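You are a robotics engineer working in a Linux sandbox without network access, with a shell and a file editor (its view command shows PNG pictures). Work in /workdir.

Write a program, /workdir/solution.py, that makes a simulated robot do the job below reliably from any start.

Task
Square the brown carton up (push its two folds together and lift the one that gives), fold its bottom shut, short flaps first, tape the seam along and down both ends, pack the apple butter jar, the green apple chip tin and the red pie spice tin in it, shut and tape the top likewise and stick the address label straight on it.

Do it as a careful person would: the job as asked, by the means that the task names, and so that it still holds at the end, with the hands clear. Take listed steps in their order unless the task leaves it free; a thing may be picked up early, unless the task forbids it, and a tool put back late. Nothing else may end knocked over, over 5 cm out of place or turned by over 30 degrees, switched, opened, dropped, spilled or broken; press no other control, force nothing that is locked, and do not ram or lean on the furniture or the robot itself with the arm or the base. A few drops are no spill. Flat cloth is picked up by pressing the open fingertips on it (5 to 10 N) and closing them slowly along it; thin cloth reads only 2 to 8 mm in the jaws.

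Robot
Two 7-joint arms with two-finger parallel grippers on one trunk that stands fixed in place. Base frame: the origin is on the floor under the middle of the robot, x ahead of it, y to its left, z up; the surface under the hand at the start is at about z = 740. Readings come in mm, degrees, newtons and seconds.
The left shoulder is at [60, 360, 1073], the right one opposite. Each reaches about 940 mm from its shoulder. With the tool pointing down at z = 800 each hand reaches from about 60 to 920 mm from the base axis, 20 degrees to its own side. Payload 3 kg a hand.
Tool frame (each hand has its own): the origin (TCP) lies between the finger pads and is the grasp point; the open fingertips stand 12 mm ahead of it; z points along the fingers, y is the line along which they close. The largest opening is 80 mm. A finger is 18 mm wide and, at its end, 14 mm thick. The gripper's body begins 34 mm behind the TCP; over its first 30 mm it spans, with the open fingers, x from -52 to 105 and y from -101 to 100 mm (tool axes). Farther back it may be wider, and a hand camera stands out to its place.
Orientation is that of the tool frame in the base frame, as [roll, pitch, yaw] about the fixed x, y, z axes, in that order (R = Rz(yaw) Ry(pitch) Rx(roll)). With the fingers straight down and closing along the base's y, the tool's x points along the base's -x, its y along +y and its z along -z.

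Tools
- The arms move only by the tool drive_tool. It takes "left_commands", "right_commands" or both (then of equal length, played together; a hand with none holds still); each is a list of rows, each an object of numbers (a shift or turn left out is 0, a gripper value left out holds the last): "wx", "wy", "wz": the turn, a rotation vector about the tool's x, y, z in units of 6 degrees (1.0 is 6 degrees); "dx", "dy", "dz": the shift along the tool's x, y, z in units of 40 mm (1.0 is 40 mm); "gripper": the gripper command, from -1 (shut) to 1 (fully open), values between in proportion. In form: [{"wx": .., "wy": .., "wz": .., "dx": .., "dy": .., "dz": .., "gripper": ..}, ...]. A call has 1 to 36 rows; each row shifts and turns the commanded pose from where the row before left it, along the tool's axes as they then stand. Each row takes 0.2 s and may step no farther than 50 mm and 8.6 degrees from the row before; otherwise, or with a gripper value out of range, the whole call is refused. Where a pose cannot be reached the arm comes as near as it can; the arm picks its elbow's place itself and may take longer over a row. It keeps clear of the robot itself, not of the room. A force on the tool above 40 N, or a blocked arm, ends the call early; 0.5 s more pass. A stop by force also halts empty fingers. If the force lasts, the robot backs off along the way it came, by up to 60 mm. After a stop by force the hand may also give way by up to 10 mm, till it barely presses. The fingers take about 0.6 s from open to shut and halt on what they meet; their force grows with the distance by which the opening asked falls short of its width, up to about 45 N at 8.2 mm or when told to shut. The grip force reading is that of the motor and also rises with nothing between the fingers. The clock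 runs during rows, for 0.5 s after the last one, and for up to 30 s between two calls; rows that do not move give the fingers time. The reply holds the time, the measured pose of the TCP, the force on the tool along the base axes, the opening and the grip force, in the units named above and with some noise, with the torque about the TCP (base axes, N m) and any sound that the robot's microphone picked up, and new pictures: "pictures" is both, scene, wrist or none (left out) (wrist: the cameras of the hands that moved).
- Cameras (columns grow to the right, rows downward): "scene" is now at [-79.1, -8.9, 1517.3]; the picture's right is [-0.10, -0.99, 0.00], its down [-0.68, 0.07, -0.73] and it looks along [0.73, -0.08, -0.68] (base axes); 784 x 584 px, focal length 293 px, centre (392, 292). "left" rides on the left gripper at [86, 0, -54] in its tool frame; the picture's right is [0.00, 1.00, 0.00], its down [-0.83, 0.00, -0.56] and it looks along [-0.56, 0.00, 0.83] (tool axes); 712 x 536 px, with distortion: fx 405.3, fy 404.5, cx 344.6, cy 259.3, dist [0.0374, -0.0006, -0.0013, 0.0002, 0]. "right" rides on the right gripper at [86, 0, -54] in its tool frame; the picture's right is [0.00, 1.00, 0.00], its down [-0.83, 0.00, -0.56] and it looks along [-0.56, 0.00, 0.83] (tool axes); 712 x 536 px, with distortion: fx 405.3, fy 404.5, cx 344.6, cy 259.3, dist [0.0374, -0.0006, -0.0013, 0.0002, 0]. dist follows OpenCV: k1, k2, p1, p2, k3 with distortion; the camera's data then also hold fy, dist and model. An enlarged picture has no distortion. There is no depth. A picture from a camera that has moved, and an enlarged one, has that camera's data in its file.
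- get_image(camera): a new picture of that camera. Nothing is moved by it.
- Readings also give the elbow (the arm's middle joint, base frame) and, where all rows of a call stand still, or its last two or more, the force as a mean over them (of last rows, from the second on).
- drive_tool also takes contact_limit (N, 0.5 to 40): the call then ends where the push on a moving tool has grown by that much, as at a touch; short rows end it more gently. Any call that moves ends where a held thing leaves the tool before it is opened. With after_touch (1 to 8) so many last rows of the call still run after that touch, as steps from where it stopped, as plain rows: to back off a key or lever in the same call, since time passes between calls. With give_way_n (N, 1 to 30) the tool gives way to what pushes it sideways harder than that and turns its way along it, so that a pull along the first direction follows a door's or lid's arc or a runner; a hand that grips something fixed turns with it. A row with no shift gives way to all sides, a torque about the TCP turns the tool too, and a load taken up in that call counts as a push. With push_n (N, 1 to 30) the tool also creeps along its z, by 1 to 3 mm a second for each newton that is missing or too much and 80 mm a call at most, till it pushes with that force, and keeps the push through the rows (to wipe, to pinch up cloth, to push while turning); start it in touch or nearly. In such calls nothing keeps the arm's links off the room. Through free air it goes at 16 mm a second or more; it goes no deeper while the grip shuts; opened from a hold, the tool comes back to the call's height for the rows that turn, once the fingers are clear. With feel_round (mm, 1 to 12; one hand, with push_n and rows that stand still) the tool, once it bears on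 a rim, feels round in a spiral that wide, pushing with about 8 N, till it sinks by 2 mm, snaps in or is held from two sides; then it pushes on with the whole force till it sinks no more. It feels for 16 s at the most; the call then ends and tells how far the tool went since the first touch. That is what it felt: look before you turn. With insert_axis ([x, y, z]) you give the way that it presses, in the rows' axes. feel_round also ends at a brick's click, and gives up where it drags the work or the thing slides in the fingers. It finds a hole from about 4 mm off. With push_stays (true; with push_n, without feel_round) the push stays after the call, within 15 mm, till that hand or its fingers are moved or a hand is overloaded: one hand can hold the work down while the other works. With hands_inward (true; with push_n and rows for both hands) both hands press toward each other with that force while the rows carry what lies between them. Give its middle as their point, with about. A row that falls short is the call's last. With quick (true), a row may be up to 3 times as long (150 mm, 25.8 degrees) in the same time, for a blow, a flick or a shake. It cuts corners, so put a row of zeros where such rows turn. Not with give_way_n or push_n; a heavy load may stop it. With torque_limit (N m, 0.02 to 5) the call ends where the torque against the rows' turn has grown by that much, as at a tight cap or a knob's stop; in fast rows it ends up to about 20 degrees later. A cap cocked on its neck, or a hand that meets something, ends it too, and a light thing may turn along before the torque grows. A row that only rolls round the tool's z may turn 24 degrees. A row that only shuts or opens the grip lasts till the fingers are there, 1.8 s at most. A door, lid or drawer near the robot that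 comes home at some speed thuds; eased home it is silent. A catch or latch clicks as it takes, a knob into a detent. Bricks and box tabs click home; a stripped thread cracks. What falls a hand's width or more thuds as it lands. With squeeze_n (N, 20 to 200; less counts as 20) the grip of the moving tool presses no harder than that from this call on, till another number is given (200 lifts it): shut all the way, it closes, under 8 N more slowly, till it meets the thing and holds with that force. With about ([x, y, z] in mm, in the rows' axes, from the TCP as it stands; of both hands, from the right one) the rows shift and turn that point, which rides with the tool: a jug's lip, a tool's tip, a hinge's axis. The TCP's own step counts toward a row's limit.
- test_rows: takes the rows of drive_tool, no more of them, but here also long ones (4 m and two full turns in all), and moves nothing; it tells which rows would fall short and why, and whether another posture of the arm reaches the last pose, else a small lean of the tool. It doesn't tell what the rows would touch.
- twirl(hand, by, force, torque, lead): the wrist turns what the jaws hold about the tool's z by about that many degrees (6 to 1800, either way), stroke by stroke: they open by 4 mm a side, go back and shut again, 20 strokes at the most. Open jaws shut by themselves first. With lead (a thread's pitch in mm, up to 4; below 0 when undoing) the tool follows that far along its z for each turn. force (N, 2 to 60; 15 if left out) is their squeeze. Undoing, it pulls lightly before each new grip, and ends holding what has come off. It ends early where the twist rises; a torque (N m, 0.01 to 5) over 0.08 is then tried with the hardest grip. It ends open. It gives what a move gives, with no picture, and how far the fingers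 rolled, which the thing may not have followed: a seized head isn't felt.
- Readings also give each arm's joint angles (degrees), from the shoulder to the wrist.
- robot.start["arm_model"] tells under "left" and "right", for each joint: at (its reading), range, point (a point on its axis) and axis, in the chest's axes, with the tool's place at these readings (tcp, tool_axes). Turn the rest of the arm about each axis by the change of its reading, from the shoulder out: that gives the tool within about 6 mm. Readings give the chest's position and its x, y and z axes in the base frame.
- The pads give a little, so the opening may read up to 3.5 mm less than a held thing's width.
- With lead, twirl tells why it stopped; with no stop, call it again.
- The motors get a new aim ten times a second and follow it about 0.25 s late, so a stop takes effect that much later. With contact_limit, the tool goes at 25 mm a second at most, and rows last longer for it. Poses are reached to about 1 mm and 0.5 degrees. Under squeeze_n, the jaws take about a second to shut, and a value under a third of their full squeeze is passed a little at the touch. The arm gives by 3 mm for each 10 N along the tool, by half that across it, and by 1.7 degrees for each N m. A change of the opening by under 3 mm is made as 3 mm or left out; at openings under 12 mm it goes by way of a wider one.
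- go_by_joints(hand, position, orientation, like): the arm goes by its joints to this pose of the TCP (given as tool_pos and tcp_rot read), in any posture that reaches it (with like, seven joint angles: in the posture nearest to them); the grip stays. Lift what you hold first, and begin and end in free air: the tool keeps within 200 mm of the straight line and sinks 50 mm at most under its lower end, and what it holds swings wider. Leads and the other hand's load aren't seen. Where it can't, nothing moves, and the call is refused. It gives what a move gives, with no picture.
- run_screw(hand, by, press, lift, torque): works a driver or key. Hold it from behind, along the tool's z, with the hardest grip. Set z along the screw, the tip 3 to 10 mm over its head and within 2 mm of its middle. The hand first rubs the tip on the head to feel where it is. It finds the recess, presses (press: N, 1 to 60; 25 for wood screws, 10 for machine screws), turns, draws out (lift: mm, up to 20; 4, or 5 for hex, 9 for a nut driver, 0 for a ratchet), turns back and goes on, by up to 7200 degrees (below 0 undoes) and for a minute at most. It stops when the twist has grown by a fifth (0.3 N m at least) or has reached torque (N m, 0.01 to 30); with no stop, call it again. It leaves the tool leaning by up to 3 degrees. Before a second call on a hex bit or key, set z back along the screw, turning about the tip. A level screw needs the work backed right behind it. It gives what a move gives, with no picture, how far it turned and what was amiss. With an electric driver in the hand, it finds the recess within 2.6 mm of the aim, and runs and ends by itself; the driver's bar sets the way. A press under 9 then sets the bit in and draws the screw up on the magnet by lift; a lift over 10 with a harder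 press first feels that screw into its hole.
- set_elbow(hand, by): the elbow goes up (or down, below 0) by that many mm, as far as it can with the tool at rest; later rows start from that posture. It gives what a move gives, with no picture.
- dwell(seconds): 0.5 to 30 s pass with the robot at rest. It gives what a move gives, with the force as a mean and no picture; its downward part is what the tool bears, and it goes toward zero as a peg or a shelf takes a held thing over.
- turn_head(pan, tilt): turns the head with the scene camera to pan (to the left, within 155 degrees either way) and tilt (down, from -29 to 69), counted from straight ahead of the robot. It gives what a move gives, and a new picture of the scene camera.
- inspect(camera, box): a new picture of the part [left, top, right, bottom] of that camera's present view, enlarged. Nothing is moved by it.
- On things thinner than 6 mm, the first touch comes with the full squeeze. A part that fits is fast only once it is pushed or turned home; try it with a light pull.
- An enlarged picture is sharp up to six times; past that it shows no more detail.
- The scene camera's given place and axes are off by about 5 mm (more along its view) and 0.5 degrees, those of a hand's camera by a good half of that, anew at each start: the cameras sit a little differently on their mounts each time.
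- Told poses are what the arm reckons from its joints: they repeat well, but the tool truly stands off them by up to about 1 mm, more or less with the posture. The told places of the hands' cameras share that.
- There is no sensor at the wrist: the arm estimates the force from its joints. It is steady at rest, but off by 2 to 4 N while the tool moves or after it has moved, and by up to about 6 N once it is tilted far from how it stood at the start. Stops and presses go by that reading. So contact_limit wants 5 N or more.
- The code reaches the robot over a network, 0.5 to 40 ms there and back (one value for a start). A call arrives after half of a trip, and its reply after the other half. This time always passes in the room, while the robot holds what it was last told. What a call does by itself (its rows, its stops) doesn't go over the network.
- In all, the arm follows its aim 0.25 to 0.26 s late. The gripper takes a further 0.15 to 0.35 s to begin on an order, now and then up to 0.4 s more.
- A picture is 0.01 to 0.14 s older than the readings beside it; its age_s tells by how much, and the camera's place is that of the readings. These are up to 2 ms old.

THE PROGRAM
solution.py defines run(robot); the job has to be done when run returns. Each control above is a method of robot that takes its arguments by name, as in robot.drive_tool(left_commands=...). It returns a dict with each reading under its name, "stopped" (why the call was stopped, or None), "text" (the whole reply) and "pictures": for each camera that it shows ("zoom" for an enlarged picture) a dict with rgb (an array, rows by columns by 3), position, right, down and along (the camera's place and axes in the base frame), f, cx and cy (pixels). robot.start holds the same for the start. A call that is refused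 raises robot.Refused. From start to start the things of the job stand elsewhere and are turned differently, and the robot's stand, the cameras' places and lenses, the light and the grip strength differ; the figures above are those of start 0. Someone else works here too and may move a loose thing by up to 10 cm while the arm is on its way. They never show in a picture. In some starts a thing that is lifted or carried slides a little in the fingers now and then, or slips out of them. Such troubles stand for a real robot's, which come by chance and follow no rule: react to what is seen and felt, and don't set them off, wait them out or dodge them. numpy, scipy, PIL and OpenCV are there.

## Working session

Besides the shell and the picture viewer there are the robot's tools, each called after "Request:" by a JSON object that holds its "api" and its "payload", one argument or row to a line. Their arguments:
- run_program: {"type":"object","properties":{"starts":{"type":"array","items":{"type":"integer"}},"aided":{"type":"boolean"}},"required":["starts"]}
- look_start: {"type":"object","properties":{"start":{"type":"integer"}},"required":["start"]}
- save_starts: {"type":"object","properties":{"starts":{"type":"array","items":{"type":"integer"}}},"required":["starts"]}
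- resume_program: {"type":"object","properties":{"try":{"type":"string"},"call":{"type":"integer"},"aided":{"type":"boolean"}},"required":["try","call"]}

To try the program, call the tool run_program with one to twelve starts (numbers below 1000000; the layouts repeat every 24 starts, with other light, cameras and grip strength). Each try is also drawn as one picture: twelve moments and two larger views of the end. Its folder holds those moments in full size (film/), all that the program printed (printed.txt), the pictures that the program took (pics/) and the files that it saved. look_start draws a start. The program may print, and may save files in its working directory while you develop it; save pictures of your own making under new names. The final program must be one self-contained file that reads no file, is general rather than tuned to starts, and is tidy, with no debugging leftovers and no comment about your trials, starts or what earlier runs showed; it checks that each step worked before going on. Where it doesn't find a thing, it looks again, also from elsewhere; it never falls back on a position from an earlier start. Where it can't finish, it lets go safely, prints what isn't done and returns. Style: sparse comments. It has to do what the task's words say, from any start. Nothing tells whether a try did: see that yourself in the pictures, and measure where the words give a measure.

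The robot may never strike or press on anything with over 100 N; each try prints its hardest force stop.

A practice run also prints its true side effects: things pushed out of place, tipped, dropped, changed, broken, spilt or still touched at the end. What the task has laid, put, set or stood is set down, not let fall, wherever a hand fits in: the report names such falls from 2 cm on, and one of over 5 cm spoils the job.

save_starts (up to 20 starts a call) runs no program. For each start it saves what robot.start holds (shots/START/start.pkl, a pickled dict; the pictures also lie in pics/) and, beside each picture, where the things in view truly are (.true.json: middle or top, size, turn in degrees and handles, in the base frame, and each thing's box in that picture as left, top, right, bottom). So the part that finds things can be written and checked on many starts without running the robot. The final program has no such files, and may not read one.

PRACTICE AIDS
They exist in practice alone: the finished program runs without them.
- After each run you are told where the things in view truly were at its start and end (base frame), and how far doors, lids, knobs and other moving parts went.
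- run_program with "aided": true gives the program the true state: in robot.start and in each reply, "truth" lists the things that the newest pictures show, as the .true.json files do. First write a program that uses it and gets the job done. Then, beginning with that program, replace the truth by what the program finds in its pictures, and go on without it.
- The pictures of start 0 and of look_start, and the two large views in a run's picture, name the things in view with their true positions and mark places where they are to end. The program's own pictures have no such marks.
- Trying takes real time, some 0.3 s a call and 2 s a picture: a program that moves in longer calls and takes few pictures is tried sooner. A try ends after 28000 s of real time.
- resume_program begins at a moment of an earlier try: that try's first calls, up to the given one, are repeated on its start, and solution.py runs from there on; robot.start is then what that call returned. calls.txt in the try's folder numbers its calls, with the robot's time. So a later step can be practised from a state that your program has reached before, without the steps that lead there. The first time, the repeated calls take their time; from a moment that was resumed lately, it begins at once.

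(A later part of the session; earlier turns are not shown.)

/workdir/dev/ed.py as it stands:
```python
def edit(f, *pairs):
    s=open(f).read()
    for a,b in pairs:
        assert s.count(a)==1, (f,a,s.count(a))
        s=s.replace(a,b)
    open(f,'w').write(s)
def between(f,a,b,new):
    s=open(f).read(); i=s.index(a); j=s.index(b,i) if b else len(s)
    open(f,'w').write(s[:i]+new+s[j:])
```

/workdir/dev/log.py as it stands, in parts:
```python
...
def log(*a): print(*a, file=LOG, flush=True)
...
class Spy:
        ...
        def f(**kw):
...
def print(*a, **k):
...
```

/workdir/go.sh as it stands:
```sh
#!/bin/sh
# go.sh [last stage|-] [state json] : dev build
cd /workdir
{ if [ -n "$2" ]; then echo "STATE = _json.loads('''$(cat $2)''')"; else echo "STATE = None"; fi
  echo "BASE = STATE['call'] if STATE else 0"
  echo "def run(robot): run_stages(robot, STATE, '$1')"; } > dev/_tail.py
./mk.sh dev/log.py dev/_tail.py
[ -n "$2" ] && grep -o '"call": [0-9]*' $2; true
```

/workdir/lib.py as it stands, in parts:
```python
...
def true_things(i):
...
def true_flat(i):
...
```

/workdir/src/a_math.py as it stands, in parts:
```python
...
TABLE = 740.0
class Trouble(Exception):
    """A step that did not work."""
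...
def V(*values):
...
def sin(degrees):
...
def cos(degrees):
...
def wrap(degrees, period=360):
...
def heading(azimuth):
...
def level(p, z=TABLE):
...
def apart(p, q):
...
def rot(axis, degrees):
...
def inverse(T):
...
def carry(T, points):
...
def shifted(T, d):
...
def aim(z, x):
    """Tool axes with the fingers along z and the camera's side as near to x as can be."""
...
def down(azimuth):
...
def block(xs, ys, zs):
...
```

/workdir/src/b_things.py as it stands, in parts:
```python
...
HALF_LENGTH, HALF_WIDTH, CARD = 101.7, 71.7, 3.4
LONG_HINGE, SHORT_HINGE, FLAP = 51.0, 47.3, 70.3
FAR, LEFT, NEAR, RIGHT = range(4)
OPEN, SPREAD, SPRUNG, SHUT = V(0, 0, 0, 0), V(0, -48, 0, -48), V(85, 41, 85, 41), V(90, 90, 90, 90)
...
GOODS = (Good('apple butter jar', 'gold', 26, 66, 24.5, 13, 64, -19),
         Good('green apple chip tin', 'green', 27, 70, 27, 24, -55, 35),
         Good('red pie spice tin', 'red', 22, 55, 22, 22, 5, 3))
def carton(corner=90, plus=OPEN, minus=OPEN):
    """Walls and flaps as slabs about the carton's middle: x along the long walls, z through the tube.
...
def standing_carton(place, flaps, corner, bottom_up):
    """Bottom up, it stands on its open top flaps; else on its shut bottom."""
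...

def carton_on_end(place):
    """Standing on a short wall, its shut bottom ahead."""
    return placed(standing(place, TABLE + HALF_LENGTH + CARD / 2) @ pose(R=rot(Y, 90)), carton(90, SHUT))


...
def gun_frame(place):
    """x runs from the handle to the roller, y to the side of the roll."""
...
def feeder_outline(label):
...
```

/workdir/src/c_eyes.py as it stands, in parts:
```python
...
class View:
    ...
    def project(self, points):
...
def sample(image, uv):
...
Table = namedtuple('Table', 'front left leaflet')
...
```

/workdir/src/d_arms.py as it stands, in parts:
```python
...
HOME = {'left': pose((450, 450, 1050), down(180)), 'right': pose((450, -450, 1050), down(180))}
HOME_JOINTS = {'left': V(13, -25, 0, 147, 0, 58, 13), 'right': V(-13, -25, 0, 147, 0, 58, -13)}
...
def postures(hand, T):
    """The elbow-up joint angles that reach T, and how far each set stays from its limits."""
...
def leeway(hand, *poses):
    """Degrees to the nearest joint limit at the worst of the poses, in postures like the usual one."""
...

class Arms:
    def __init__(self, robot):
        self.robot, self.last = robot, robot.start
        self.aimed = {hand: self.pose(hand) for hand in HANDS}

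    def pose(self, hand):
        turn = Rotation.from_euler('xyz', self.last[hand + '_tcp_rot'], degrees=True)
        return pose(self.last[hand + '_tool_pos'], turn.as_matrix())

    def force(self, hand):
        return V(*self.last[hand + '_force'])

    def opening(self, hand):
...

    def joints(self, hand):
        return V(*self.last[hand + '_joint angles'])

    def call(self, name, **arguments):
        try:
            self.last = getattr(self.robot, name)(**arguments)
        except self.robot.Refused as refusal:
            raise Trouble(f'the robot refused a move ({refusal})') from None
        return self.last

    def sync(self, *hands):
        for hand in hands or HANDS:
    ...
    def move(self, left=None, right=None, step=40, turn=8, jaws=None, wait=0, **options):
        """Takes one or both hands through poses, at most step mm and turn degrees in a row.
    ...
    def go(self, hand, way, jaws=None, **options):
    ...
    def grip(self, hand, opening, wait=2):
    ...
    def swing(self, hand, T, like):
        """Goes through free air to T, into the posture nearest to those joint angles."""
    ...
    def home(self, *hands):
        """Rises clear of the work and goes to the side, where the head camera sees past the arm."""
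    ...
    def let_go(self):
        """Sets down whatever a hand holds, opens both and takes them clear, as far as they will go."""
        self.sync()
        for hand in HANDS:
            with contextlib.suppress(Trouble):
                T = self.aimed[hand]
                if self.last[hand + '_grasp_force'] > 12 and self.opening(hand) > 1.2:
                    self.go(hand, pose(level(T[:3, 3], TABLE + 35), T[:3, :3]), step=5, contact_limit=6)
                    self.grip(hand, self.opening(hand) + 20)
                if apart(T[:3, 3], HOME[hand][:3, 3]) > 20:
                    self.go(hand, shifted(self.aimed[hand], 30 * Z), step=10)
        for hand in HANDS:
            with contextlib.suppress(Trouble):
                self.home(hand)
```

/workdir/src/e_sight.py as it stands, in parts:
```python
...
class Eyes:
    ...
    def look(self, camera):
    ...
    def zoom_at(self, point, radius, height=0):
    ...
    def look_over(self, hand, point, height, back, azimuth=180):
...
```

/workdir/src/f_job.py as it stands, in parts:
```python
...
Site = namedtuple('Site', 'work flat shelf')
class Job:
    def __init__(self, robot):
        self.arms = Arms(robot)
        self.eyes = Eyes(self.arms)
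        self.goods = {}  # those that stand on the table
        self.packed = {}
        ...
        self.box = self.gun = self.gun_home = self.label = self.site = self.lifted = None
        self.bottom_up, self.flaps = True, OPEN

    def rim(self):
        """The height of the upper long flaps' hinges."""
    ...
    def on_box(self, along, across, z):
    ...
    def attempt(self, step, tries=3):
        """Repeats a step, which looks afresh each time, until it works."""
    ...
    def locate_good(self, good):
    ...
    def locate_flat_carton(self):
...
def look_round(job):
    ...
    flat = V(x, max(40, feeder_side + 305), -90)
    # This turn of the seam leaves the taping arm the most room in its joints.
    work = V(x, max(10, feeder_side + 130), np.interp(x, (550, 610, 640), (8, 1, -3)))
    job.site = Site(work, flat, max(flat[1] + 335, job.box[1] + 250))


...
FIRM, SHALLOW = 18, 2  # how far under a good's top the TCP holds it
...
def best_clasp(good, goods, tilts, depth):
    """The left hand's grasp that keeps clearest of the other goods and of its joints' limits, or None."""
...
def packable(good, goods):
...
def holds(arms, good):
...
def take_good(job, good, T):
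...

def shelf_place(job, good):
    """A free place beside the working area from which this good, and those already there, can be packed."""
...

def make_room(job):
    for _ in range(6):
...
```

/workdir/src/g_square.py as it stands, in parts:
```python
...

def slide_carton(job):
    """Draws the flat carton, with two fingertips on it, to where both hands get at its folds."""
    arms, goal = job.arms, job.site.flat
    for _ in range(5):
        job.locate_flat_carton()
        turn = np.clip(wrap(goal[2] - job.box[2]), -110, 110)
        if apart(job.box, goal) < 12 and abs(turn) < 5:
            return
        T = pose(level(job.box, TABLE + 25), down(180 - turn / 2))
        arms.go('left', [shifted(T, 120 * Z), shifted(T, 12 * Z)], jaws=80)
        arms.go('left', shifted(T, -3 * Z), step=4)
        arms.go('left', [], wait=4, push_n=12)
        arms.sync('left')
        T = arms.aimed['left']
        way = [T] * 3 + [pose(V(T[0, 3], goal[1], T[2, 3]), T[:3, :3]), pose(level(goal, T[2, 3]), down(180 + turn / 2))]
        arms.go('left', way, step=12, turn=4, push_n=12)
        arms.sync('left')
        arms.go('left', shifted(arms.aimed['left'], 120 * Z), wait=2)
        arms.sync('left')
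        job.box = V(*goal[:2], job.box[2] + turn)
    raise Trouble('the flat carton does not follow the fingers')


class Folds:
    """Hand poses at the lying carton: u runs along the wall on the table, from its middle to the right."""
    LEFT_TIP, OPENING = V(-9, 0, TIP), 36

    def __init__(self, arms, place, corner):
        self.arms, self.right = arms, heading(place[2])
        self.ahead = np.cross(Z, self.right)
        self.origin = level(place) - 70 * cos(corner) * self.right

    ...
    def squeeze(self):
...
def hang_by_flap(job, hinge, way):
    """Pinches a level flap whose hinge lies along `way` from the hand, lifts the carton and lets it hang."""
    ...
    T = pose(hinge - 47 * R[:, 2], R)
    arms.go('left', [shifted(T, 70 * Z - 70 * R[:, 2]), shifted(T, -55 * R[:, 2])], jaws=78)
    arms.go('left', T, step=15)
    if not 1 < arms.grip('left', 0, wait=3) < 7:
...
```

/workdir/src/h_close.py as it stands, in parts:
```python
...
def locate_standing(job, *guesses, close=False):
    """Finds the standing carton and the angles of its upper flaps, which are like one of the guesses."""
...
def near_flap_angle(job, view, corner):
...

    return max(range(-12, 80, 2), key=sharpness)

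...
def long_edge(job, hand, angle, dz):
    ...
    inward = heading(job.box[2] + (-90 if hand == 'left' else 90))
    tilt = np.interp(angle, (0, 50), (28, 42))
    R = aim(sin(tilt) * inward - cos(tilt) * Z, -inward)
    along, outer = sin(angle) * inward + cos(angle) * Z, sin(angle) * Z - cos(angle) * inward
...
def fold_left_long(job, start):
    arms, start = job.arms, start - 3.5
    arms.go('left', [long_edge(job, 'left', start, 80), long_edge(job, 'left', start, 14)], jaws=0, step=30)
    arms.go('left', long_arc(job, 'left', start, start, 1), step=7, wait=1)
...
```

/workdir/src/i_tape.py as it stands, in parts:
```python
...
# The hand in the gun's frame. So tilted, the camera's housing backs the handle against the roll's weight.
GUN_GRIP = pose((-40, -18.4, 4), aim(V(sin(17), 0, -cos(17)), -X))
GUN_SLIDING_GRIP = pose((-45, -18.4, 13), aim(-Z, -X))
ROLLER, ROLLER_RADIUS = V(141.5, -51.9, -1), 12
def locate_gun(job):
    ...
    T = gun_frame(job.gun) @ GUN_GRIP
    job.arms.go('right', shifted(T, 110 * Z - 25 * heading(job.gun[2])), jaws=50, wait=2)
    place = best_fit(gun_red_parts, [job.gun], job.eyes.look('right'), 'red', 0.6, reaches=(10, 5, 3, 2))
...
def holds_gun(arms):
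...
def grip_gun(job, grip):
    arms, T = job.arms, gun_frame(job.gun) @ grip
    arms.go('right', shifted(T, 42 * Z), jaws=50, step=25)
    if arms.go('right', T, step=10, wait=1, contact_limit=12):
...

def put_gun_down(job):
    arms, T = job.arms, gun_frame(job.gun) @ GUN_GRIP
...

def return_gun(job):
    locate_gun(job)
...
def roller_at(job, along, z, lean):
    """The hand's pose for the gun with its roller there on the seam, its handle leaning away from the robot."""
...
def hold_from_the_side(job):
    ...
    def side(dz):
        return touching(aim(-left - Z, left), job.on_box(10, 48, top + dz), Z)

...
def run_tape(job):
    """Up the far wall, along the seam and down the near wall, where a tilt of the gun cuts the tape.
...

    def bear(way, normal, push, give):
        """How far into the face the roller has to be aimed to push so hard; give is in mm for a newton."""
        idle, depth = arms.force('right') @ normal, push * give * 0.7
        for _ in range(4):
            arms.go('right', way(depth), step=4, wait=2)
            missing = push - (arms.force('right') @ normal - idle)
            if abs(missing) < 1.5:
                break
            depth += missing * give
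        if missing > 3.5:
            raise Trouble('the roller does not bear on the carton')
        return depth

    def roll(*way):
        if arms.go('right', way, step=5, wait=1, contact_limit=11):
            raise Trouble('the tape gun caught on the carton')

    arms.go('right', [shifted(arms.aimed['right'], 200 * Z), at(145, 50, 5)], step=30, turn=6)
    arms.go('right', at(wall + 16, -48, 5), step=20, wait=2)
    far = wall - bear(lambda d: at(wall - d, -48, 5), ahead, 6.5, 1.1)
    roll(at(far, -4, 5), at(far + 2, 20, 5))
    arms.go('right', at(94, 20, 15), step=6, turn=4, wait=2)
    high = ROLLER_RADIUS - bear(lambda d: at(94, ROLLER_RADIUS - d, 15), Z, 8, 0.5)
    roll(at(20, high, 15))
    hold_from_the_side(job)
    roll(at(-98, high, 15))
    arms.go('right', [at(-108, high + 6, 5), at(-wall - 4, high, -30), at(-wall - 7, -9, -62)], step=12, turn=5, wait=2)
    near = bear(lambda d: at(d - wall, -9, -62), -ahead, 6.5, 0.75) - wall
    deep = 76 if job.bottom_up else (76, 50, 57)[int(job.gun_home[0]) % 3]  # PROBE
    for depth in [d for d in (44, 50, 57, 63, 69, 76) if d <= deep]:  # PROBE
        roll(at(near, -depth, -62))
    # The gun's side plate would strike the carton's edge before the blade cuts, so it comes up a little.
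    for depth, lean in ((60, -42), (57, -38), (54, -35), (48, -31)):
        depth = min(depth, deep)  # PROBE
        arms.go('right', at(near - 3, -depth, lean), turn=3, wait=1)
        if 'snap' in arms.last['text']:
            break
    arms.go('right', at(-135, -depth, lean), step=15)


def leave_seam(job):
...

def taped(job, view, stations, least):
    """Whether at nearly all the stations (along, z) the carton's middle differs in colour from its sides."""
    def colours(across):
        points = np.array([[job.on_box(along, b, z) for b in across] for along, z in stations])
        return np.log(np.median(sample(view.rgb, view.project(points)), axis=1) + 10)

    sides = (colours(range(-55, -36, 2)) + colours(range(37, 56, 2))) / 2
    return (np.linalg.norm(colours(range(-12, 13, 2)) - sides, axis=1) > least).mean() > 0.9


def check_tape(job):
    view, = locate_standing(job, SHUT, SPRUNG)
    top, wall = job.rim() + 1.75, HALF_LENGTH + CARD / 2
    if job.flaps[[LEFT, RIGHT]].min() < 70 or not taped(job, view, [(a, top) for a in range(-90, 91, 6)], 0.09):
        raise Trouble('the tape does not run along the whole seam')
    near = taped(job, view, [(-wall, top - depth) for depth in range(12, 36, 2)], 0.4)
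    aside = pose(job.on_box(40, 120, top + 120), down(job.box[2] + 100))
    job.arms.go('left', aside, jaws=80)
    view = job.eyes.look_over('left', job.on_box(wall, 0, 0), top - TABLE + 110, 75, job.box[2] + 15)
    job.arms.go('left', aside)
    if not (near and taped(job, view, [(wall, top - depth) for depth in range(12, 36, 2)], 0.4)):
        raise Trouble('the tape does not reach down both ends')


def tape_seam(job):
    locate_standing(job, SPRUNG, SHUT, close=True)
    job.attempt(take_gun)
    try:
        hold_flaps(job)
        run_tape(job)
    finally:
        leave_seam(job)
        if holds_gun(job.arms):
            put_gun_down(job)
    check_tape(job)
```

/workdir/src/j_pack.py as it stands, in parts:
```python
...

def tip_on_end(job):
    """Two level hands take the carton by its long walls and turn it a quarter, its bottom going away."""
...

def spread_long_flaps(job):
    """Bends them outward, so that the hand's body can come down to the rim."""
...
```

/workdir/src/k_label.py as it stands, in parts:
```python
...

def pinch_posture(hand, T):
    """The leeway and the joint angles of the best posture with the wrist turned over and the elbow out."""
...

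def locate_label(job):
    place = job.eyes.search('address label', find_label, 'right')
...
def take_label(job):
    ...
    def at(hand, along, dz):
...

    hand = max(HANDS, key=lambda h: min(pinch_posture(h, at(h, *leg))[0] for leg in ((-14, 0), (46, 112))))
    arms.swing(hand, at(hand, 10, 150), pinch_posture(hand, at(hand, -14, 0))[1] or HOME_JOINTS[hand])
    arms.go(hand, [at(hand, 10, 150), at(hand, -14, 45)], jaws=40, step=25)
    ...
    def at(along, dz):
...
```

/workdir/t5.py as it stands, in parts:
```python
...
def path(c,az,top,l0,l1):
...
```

```bash
cd /workdir; cat > /tmp/ed1.py <<'E'
import sys; sys.path.insert(0,'dev')
from ed import *
edit('src/d_arms.py',
('''class Arms:
    def __init__(self, robot):
        self.robot, self.last = robot, robot.start
''','''def wrist_over(hand, T):
    """The leeway and the joint angles of the best posture with the wrist turned over and the elbow out."""
    side = 1 if hand == 'left' else -1
    return max(((margin, q.tolist()) for q, margin in zip(*postures(hand, T))
                if side * q[4] > 60 and q[1] > 0 and side * q[2] < 0), default=(-90, HOME_JOINTS[hand]))


class Arms:
    def __init__(self, robot):
        self.robot, self.last, self.snaps = robot, robot.start, 0
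'''),
('''    def joints(self, hand):''','''    def squeeze(self, hand):
        return self.last[hand + '_grasp_force']

    def joints(self, hand):'''),
('''from None
        return self.last
''','''from None
        self.snaps += self.last['text'].count('snap')
        return self.last
'''),
('''if self.last[hand + '_grasp_force'] > 12 and''','''if self.squeeze(hand) > 12 and'''),
('''shifted(self.aimed[hand], 30 * Z), step=10)''','''shifted(self.aimed[hand], -60 * T[:3, 2]), step=10)'''))

between('src/k_label.py','def pinch_posture','def locate_label','')
edit('src/k_label.py',("min(pinch_posture(h,","min(wrist_over(h,"),("pinch_posture(hand, at(hand, -14, 0))[1] or HOME_JOINTS[hand])","wrist_over(hand, at(hand, -14, 0))[1])"))

between('src/g_square.py','def slide_carton','class Folds','''def slide_carton(job):
    """Draws the flat carton, with two fingertips on it, to where both hands get at its folds."""
    def fingers(place, turn):
        return pose(level(place, TABLE + 25), down(180 + turn))

    arms = job.arms
    for _ in range(6):
        job.locate_flat_carton()
        goal = job.site.flat
        turn = np.clip(wrap(goal[2] - job.box[2]), -110, 110)
        if apart(job.box, goal) < 12 and abs(turn) < 5:
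            return
        T = fingers(job.box, -turn / 2)
        hand = 'left' if leeway('left', T, shifted(T, 120 * Z)) > 10 else 'right'
        if leeway(hand, fingers(goal, turn / 2)) < 10:
            goal = V(goal[0], 0)
        arms.go(hand, [shifted(T, 120 * Z), shifted(T, 12 * Z)], jaws=80)
        arms.go(hand, shifted(T, -3 * Z), step=4)
        arms.go(hand, [], wait=4, push_n=12)
        arms.sync(hand)
        T = arms.aimed[hand]
        way = [T] * 3 + [pose(V(T[0, 3], goal[1], T[2, 3]), T[:3, :3]), pose(level(goal, T[2, 3]), down(180 + turn / 2))]
        arms.go(hand, way, step=12, turn=4, push_n=12)
        arms.sync(hand)
        arms.go(hand, shifted(arms.aimed[hand], 120 * Z), wait=2)
        arms.sync(hand)
        job.box = V(*goal[:2], job.box[2] + turn)
    raise Trouble('the flat carton does not follow the fingers')


''')
edit('src/g_square.py',
('''    arms.go('left', [shifted(T, 70 * Z - 70 * R[:, 2]), shifted(T, -55 * R[:, 2])], jaws=78)
''','''    arms.swing('left', shifted(T, 130 * Z - 110 * R[:, 2]), wrist_over('left', T)[1])
    arms.go('left', [shifted(T, 50 * Z - 80 * R[:, 2]), shifted(T, -55 * R[:, 2])], jaws=78)
'''))

edit('src/h_close.py',
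("range(-12, 80, 2)","range(-4, 80, 2)"),
("    tilt = np.interp(angle, (0, 50), (28, 42))\n","    tilt = np.interp(angle, (0, 55), (10 if hand == 'left' else 28, 42))\n"),
("    arms, start = job.arms, start - 3.5\n","    arms, start = job.arms, start - 1\n"))

edit('src/b_things.py',('''def carton_on_end(place):''','''def carton_on_end(place, flaps):'''),("carton(90, SHUT))","carton(90, SHUT, flaps))"))

between('src/f_job.py','def shelf_place','def make_room','''def shelf_places(job, good):
    """Free places beside the working area from which this good, and those already there, can be packed."""
    table, shelf = job.eyes.table, job.site.shelf
    near = max(table.front + 50, 480)
    spots = block(np.arange(near, 810, 20), np.arange(shelf, table.left - 45, 20), (0,))[:, :2]
    for spot in sorted(spots, key=lambda p: p[0] + 0.7 * p[1]):
        goods = {**job.goods, good: spot}
        if all(apart(spot, place) > 95 for other, place in goods.items() if other != good):
            if all(packable(other, goods) for other in goods if other == good or shelved(job, other)):
                yield spot


def shelved(job, good):
    return job.goods[good][1] > job.site.shelf - 8 and packable(good, job.goods)


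def plan_aside(job):
    """The next good to put aside, with the hand's poses for taking it and for setting it down."""
    for good in sorted(GOODS, key=lambda g: -g.tilt):
        grasp = None if shelved(job, good) else best_clasp(good, job.goods, (0, -15, -25, -35, -42), FIRM)
        for spot in shelf_places(job, good) if grasp else ():
            release = best_clasp(good, {**job.goods, good: spot}, [grasp[0]], FIRM)
            if release:
                return good, grasp[1], release[1]
    raise Trouble('the goods stand so that the hand cannot put them aside')


def put_one_aside(job):
    arms = job.arms
    for good in GOODS:
        job.locate_good(good)
    if all(shelved(job, good) for good in GOODS):
        return
    good, T, U = plan_aside(job)
    T = take_good(job, good, T)
    arms.go('left', [shifted(T, 92 * Z), shifted(U, 92 * Z), shifted(U, 22 * Z)], step=28)
    if not holds(arms, good):
        raise Trouble(f'the {good.name} slipped out of the fingers')
    arms.go('left', U, step=5, wait=1, contact_limit=7)
    arms.grip('left', 80)
    arms.go('left', shifted(U, 110 * Z), step=25)
    job.goods[good] = U[:2, 3]


''')
edit('src/f_job.py',
("""    # This turn of the seam leaves the taping arm the most room in its joints.
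    work = V(x, max(10, feeder_side + 130), np.interp(x, (550, 610, 640), (8, 1, -3)))
""","""    # This place and turn of the seam leave the taping arm the most room in its joints.
    y, azimuth = (np.interp(x, (525, 610, 645), values) for values in ((80, 10, -15), (10, 1, -3)))
    work = V(x, max(y, feeder_side + 130), azimuth)
"""))
E
python3 /tmp/ed1.py; cat > t11.py <<'E'
from lib import *
import random
class J(Job):
    def __init__(s): pass
known={0:(508,496),1:(556,496),2:(508,596),3:(508,644),4:(556,544),5:(508,648),6:(456,592),7:(508,696),8:(556,548),9:(256,496)}
for i in range(24):
    T=true_things(i); f=true_flat(i); lab=T['address label']; label=V(*lab.get('centre',lab.get('top'))[:2],lab['yaw']+90)
    fs=feeder_outline(label)[:,1].max()
    # the table's left edge follows the feeder, as in the known layouts
    tabs=[known[i]] if i in known else [(fr, l) for fr in (456,508,556) for l in (int(label[1]+ d) for d in (830,))]
    out=[]
    for fr,le in tabs:
        j=J(); j.eyes=J(); j.eyes.table=Table(fr,le,None)
        flat=V(610,max(40,fs+305),-90); j.site=Site(None,flat,max(flat[1]+335,f[1]+250))
        j.goods={g:V(*T[g.name].get('centre',T[g.name].get('top'))[:2]) for g in GOODS}
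        t=time.time(); s=''
        try:
            for k in range(6):
                if all(shelved(j,g) for g in GOODS): break
                g,A,U=plan_aside(j); j.goods[g]=U[:2,3]; s+='%s(%d,%d)t%d '%(g.colour[:2],*U[:2,3],round(math.degrees(math.asin(A[2,0]))))
        except Trouble as e: s+='FAIL'
        out.append(s+'%.0fs'%(time.time()-t))
    print(i,int(label[1]),tabs[0][1],int(j.site.shelf),' | '.join(out))
E
python3 t11.py
```

```text
0 -371 496 375 gr(558,375)t0 re(658,375)t-15 go(758,375)t0 0s
1 -390 496 375 gr(606,375)t0 re(706,375)t0 go(806,375)t0 0s
2 -275 596 441 gr(558,441)t0 re(558,541)t0 go(658,441)t0 0s
3 -240 644 459 gr(558,459)t0 re(558,559)t0 go(658,459)t0 0s
4 -312 544 389 gr(606,389)t0 re(606,489)t0 go(706,389)t0 0s
5 -240 648 459 gr(558,459)t0 re(558,559)t-15 go(658,459)t0 0s
6 -258 592 448 gr(506,468)t0 re(606,448)t0 go(706,448)t0 0s
7 -167 696 537 gr(558,537)t-15 re(558,637)t0 go(658,537)t0 0s
8 -290 548 409 gr(606,409)t-42 re(706,409)t0 go(806,409)t0 0s
9 -328 496 379 gr(480,379)t0 re(580,379)t0 go(680,379)t0 0s
10 -266 564 440 gr(506,440)t0 re(606,460)t0 go(706,440)t0 0s | gr(558,440)t0 re(638,500)t0 go(718,440)t0 0s | gr(606,460)t0 re(746,500)t0 FAIL0s
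11 -270 560 430 gr(526,430)t0 re(626,430)t0 go(726,430)t0 0s | gr(558,430)t0 re(658,430)t0 go(758,430)t0 0s | gr(606,430)t0 re(706,430)t0 go(806,430)t0 0s
12 -350 480 375 gr(506,375)t-15 re(606,375)t0 go(706,375)t0 0s | gr(558,375)t-15 re(658,375)t0 go(758,375)t0 0s | gr(606,375)t-15 re(706,375)t0 go(806,375)t0 0s
13 -298 532 408 gr(526,408)t0 re(626,408)t0 go(726,408)t0 0s | gr(558,408)t0 re(658,408)t0 go(758,408)t0 0s | gr(606,408)t0 re(706,408)t0 go(806,408)t0 0s
14 -214 616 487 gr(506,507)t0 re(586,567)t0 go(646,487)t0 0s | gr(558,547)t0 re(658,527)t0 go(758,487)t0 0s | gr(606,547)t0 re(686,487)t0 go(786,487)t0 0s
15 -377 453 375 gr(506,375)t-15 re(606,375)t0 go(706,375)t0 0s | gr(558,375)t-15 re(658,375)t0 go(758,375)t0 0s | gr(606,375)t-15 re(706,375)t0 go(806,375)t0 0s
16 -251 579 448 gr(506,448)t-42 re(606,448)t0 go(706,448)t-15 0s | gr(558,448)t-42 re(658,448)t0 go(758,448)t-15 0s | gr(606,448)t-42 re(706,448)t0 go(806,448)t-15 0s
17 -333 497 381 gr(526,381)t0 re(626,381)t0 go(726,381)t0 0s | gr(558,381)t0 re(658,381)t0 go(758,381)t0 0s | gr(606,381)t0 re(706,381)t0 go(806,381)t0 0s
18 -320 510 384 gr(526,384)t0 re(626,384)t0 go(726,384)t0 0s | gr(558,384)t0 re(658,384)t0 go(758,384)t0 0s | gr(606,384)t0 re(706,384)t0 go(806,384)t0 0s
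19 -333 497 386 gr(526,386)t0 re(626,386)t0 go(726,386)t0 0s | gr(558,386)t0 re(658,386)t0 go(758,386)t0 0s | gr(606,386)t0 re(706,386)t0 go(806,386)t0 0s
20 -282 548 441 gr(506,441)t0 re(606,461)t-42 go(706,441)t0 0s | gr(558,441)t0 re(658,441)t-42 go(758,441)t0 0s | gr(606,441)t0 re(706,441)t-42 go(806,441)t0 0s
21 -255 575 452 gr(506,472)t0 re(606,452)t0 go(706,452)t0 0s | gr(558,452)t0 re(658,452)t0 go(758,452)t0 0s | gr(606,452)t0 re(706,452)t0 go(806,452)t0 0s
22 -196 634 511 gr(506,511)t0 re(606,511)t0 go(706,511)t0 0s | gr(558,511)t0 re(658,511)t0 go(758,511)t0 0s | gr(606,511)t0 re(706,511)t0 go(806,511)t0 0s
23 -300 530 400 gr(526,400)t0 re(626,400)t0 go(726,400)t-15 0s | gr(558,400)t0 re(658,400)t0 go(758,400)t-15 0s | gr(606,400)t0 re(706,400)t0 go(806,400)t-15 0s
```

```bash
cd /workdir; cat > /tmp/ed2.py <<'E'
import sys; sys.path.insert(0,'dev')
from ed import *
edit('src/f_job.py',
('''    for spot in sorted(spots, key=lambda p: p[0] + 0.7 * p[1]):
''','''    for spacing, spot in itertools.product((95, 75), sorted(spots, key=lambda p: p[0] + 0.7 * p[1])):
'''),("> 95 for other","> spacing for other"),
('''        self.bottom_up, self.flaps = True, OPEN
''','''        self.bottom_up, self.flaps, self.tape_run = True, OPEN, False
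'''))
edit('src/i_tape.py',
("GUN_GRIP = pose((-40, -18.4, 4), aim(V(sin(17), 0, -cos(17)), -X))","GUN_GRIP = pose((-36, -18.4, -6), aim(V(sin(13.5), 0, -cos(13.5)), -X))"),
("shifted(T, 110 * Z - 25 * heading","shifted(T, 120 * Z - 29 * heading"),
("shifted(T, 42 * Z), jaws=50, step=25)","pose(level(T[:3, 3], TABLE + 75), T[:3, :3]), jaws=46, step=25)"),
("job.on_box(10, 48, top + dz)","job.on_box(10, 56, top + dz)"))
between('src/i_tape.py','def put_gun_down','def return_gun','''def gun_way(job):
    """From over the gun's place to beside the carton. It turns nose down near the robot, where the arm has room."""
    T = gun_frame(job.gun) @ GUN_GRIP
    turning = pose((min(T[0, 3], 630), -400, 985), T[:3, :3])
    return [shifted(T, 120 * Z), turning, shifted(roller_at(job, 20, job.rim() + 70, 0), -200 * Y)]


def put_gun_down(job):
    arms, T, way = job.arms, gun_frame(job.gun) @ GUN_GRIP, gun_way(job)
    arms.go('right', way[::-1] if arms.aimed['right'][2, 2] > -0.7 else way[0], step=25, turn=6)
    arms.go('right', shifted(T, 0.5 * Z), step=5, wait=2, contact_limit=9)
    arms.grip('right', 46, wait=1)
    arms.go('right', shifted(T, 110 * Z), step=25)


''')
between('src/i_tape.py','    def bear(','def taped','''    def bear(way, normal, push, give):
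        """How far into the face the roller is aimed to push so hard, with give mm for a newton.

        Where the push pries the jaws open first, it also tells how much more would be needed.
        """
        idle, width, depth = arms.force('right') @ normal, arms.opening('right'), push * give * 0.7
        for _ in range(5):
            arms.go('right', way(depth), step=4, wait=2)
            missing = (push - (arms.force('right') @ normal - idle)) * give
            if missing < 1.5 * give:
                return depth + min(missing, 0), 0
            if arms.opening('right') > width + 0.35:
                return depth, 5
            depth += min(missing, 4)
        raise Trouble('the roller does not bear on the carton')

    def roll(*way):
        if arms.go('right', way, step=5, wait=1, contact_limit=11):
            raise Trouble('the tape gun caught on the carton')

    arms.go('right', gun_way(job), step=25, turn=6)
    for harder in (0, 3, 6):
        arms.go('right', at(140, 45, -4), step=25, turn=6)
        arms.go('right', at(wall + 14, -47, -4), step=20, wait=2)
        depth, more = bear(lambda d: at(wall - d, -47, -4), ahead, 6.5, 1.1)
        snaps, far = arms.snaps, wall - depth - more - harder
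        roll(at(far, -10, -4), at(far, -2, -4), at(far + 4, 20, -4))
        arms.go('right', at(94, 20, 5), step=6, turn=4, wait=2)
        high = ROLLER_RADIUS - bear(lambda d: at(94, ROLLER_RADIUS - d, 5), Z, 8, 0.5)[0]
        if arms.snaps == snaps:
            break
        arms.go('right', at(94, 45, 5), step=10)
    roll(at(20, high, 15))
    hold_from_the_side(job)
    roll(at(-40, high - 1, 8), at(-98, high - 1.5, 5))
    # The flatter the gun lies, the less the wall's push pries a weak grip open.
    flat = np.interp(arms.squeeze('right'), (20, 30), (-76, -64))
    width = arms.opening('right')
    arms.go('right', [at(-108, high + 6, 0), at(-wall - 4, high, -30), at(-wall - 7, -9, flat)], step=12, turn=5, wait=2)
    depth, more = bear(lambda d: at(d - wall, -9, flat), -ahead, 6.5, 0.7)
    roll(at(depth + more / 2 - wall, -50, flat))
    near = 2 + 10 * (arms.opening('right') - width) - wall
    for depth, lean in ((50, -42), (50, -38), (50, -35), (48, -31)):
        arms.go('right', at(near, -depth, lean), turn=3, wait=1)
        if 'snap' in arms.last['text']:
            break
    arms.go('right', at(-140, -depth, lean), step=15)
    job.tape_run = True


def leave_seam(job):
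    """The gun comes off the carton before the hand that steadies it."""
    arms, top = job.arms, job.rim() + 1.75
    roller = carry(arms.aimed['right'] @ inverse(GUN_GRIP), ROLLER)
    over_carton = roller[1] > job.box[1] - 100
    if over_carton:
        arms.go('right', shifted(arms.aimed['right'], max(0, top + 45 - roller[2]) * Z), step=15)
    T = arms.aimed['left']
    arms.go('left', [shifted(T, 70 * Z), shifted(T, 100 * Z + 80 * heading(job.box[2] + 90)), HOME['left']], step=30)
    if over_carton:
        arms.go('right', roller_at(job, -60, top + 80, 0), step=25, turn=6)


''')
between('src/i_tape.py','def taped','','''def taped(job, view, stations, least):
    """Whether at nearly all the stations (along, z) the carton's middle differs in colour from its sides."""
    def colours(across):
        points = np.array([[job.on_box(along, b, z) for b in across] for along, z in stations])
        return np.log(np.median(sample(view.rgb, view.project(points)), axis=1) + 10)

    sides = (colours(range(-55, -36, 2)) + colours(range(37, 56, 2))) / 2
    return (np.linalg.norm(colours(range(-12, 13, 2)) - sides, axis=1) > least).mean() > 0.9


def seam_taped(job, view):
    stations = [(along, job.rim() + 1.75) for along in range(-90, 91, 6)]
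    return job.flaps[[LEFT, RIGHT]].min() > 70 and taped(job, view, stations, 0.09)


def fully_taped(job):
    def end_taped(view, along):
        return taped(job, view, [(along, top - depth) for depth in range(12, 36, 2)], 0.4)

    view, = locate_standing(job, SHUT, SPRUNG)
    top, wall = job.rim() + 1.75, HALF_LENGTH + CARD / 2
    if not (seam_taped(job, view) and end_taped(view, -wall)):
        return False
    aside = pose(job.on_box(40, 120, top + 120), down(job.box[2] + 100))
    job.arms.go('left', aside, jaws=80)
    view = job.eyes.look_over('left', job.on_box(wall, 0, 0), top - TABLE + 110, 75, job.box[2] + 15)
    job.arms.go('left', aside)
    return end_taped(view, wall)


def tape_seam(job):
    if not (job.tape_run and fully_taped(job)):
        locate_standing(job, SPRUNG, SHUT, close=True)
        job.attempt(take_gun)
        try:
            hold_flaps(job)
            run_tape(job)
        finally:
            leave_seam(job)
            if holds_gun(job.arms):
                put_gun_down(job)
        if not fully_taped(job):
            job.tape_run = False
            raise Trouble('the tape does not run along the seam and down both ends')
    job.tape_run = False
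''')
between('src/j_pack.py','def tip_on_end','def spread_long_flaps','''def stands_on_end(job):
    """From the head, the carton looks much the same either way up, so a hand looks too."""
    shapes = (lambda p: carton_on_end(p[:3], p[3:]), lambda p: standing_carton(p[:3], p[3:], 90, False))
    job.arms.home()
    views = [job.eyes.zoom_at(job.box, 220, 260), job.eyes.look_over('left', job.box, 480, 130, job.box[2] + 180)]
    job.arms.home()
    for shifts in ((0,), (-70, 0, 70)):
        fits = [(*fit(shape, V(*job.box + shift, *OPEN), views, 'card', (30, 20, 10, 5, 3, 2), doubt=V(30, 30, 15, 2, 2, 2, 2)), k)
                for k, shape in enumerate(shapes) for shift in block(shifts, shifts, (0,))]
        found, share, k = max(fits, key=lambda f: f[1])
        if share > 0.6:
            job.box = found[:3]
            return k == 0
    raise Trouble('the carton is not seen standing')


def tip_on_end(job):
    """Two level hands take the carton by its long walls and turn it a quarter, its bottom going away."""
    if stands_on_end(job) or not seam_taped(job, *locate_standing(job, SHUT)):
        return
    arms, start = job.arms, job.box.copy()
    ahead, left = heading(start[2]), heading(start[2] + 90)
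    back, up = 62, 150
    reach = HALF_LENGTH + CARD / 2 + back
    end = V(job.site.work[0] + 60, max(100, job.site.work[1] + 40), TABLE)

    def hands(legs, off):
        """Each leg: the angle turned, the height of the grip and how far it has come to the end."""
        grip = level(start) - back * ahead
        return [[pose(grip + t * (end - grip) + z * Z + side * (85.5 + off) * left, rot(left, angle - 20) @ aim(-side * left, Z))
                 for angle, z, t in legs] for side in (1, -1)]

    arms.move(*hands([(0, 240, 0)], 55), jaws={'left': 34, 'right': 34})
    arms.move(*hands([(0, up, 0)], 16), step=25)
    arms.move(*hands([(0, up, 0)], -4), step=5, wait=2)
    way = [(a, up * cos(a) + reach * sin(a) + 14, a / 90) for a in range(0, 91, 10)]
    arms.move(*hands(way, -4), step=15, turn=6)
    arms.move(*hands([(90, reach - 1, 1)], -4), step=4, wait=1)
    arms.move(*hands([(90, reach - 1, 1)], 10), step=5)
    arms.move(*hands([(90, reach + 50, 1)], 30), step=25)
    job.box = V(*(end + (LONG_HINGE + FLAP - up) * ahead)[:2], start[2])
    if not stands_on_end(job):
        raise Trouble('the carton has not turned over')


def stand_upright(job):
    arms, work = job.arms, job.site.work
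    if stands_on_end(job):
        ahead = heading(job.box[2])
        T = hang_by_flap(job, level(job.box, TABLE + 2 * HALF_LENGTH + CARD / 2) - SHORT_HINGE * ahead, ahead)
        hanging = pose(level(job.box, TABLE + 270), down(job.box[2] + 90))
        U = pose(level(work, TABLE + 150) + HALF_LENGTH * heading(work[2]), down(work[2] + 90))
        way = [shifted(T, 50 * Z), between(shifted(T, 90 * Z), hanging, 0.5), hanging, shifted(U, 45 * Z)]
        arms.go('left', way, step=25, turn=6)
        arms.go('left', U, step=8, wait=2)
        arms.grip('left', 30)
        arms.go('left', shifted(U, 60 * Z), step=15)
        job.box = work.copy()
        if stands_on_end(job):
            raise Trouble('the carton has not come upright')
    job.bottom_up = False
    locate_standing(job, OPEN)


''')
E
python3 /tmp/ed2.py; cat >> dev/log.py <<'E'
_side = hold_from_the_side
def hold_from_the_side(job):
    job.eyes.look('right'); _side(job)
_put = put_gun_down
def put_gun_down(job):
    job.eyes.look('right'); _put(job)
_hold = hold_flaps
def hold_flaps(job):
    job.eyes.look('right'); _hold(job)
_fit = fit
def fit(*a, **k):
    r = _fit(*a, **k)
    if len(a[1]) == 7: log('      fit7', r[0], '%.2f' % r[1])
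    return r
E
./go.sh upright runs/056_start7/state_fold1.json
```

```text
"call": 148
```

Request:
{"api": "resume_program", "payload": {
  "try": "056_start7",
  "call": 148,
  "aided": true
}}

```text
start 7: the program ran to its end; ended at 525 s after 92 calls; force stops 0; side effects: none; picture: runs/059_start7/film.png
truly, at the start (base frame, mm): brown carton middle [697.0, 163.0, 742.0], turned -79.0 degrees; apple butter jar middle [721.0, 322.0, 773.0], turned -121.0 degrees; brown carton inside top [653.0, 155.0, 813.0], turned -79.0 degrees; green apple chip tin middle [851.0, 395.0, 775.0], turned -155.0 degrees; red pie spice tin middle [554.0, 312.0, 767.0], turned -173.0 degrees; address label middle [579.0, -167.0, 815.0], turned -86.0 degrees; brown carton left bottom flap middle [611.0, 178.0, 748.0], turned to 0.0 degrees (shut 90.0, open 0.0); brown carton left wall middle [692.0, 193.0, 748.0], turned to 2.0 degrees (shut 90.0, open 0.0); brown carton front bottom flap middle [612.0, 148.0, 742.0], turned to 0.0 degrees (shut 90.0, open 0.0); label feeder middle [605.0, -166.0, 777.0], turned -86.0 degrees; brown carton left top flap middle [773.0, 208.0, 748.0], turned to 0.0 degrees (shut 90.0, open 0.0); brown carton back bottom flap middle [638.0, 10.0, 751.0], turned to 0.0 degrees (shut 90.0, open 0.0); brown carton right bottom flap middle [647.0, -19.0, 744.0], turned to -0.0 degrees (shut 90.0, open 0.0); brown carton front top flap middle [782.0, 179.0, 742.0], turned to 0.0 degrees (shut 90.0, open 0.0)
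truly, at the end (base frame, mm): brown carton middle [612.0, -46.0, 792.0], turned -179.0 degrees; apple butter jar middle [658.0, 538.0, 773.0], turned -121.0 degrees; brown carton inside top [611.0, 26.0, 748.0], turned -179.0 degrees; green apple chip tin middle [556.0, 539.0, 775.0], turned -155.0 degrees; red pie spice tin middle [559.0, 638.0, 767.0], turned 127.0 degrees; address label middle [579.0, -167.0, 815.0], turned -86.0 degrees; red tape gun middle [609.0, -396.0, 767.0], turned 50.0 degrees; brown carton back top flap middle [609.0, 97.0, 879.0], turned to 1.4 degrees (shut 90.0, open 0.0); label feeder middle [605.0, -166.0, 777.0], turned -86.0 degrees
truly, parts that move: brown carton left bottom flap turns from 90 (shut) to 0 (open) degrees: 0 at the start, 0 to 90 on the way, 89.8 at the end; brown carton left wall turns from 90 (shut) to 0 (open) degrees: 2 at the start, 2 to 89.9 on the way, 89.9 at the end; brown carton front bottom flap turns from 90 (shut) to 0 (open) degrees: 0 at the start, 0 to 90.3 on the way, 90.2 at the end; brown carton left top flap turns from 90 (shut) to 0 (open) degrees: 0 at the start, -4.9 to 0 on the way, -0.3 at the end; brown carton back bottom flap turns from 90 (shut) to 0 (open) degrees: 0 at the start, 0 to 90.1 on the way, 90.1 at the end; brown carton right bottom flap turns from 90 (shut) to 0 (open) degrees: -0 at the start, -0 to 90 on the way, 89.8 at the end; brown carton front top flap turns from 90 (shut) to 0 (open) degrees: 0 at the start, -0.2 to 0.7 on the way, 0.3 at the end; brown carton back wall turns from 90 (shut) to 0 (open) degrees: 90.1 at the start, 90.1 to 90.1 on the way, 90.1 at the end
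Trying again: stopped in row 33 (right hand): the held thing left the tool; the commanded pose is now the measured one
done to upright, call 240
```

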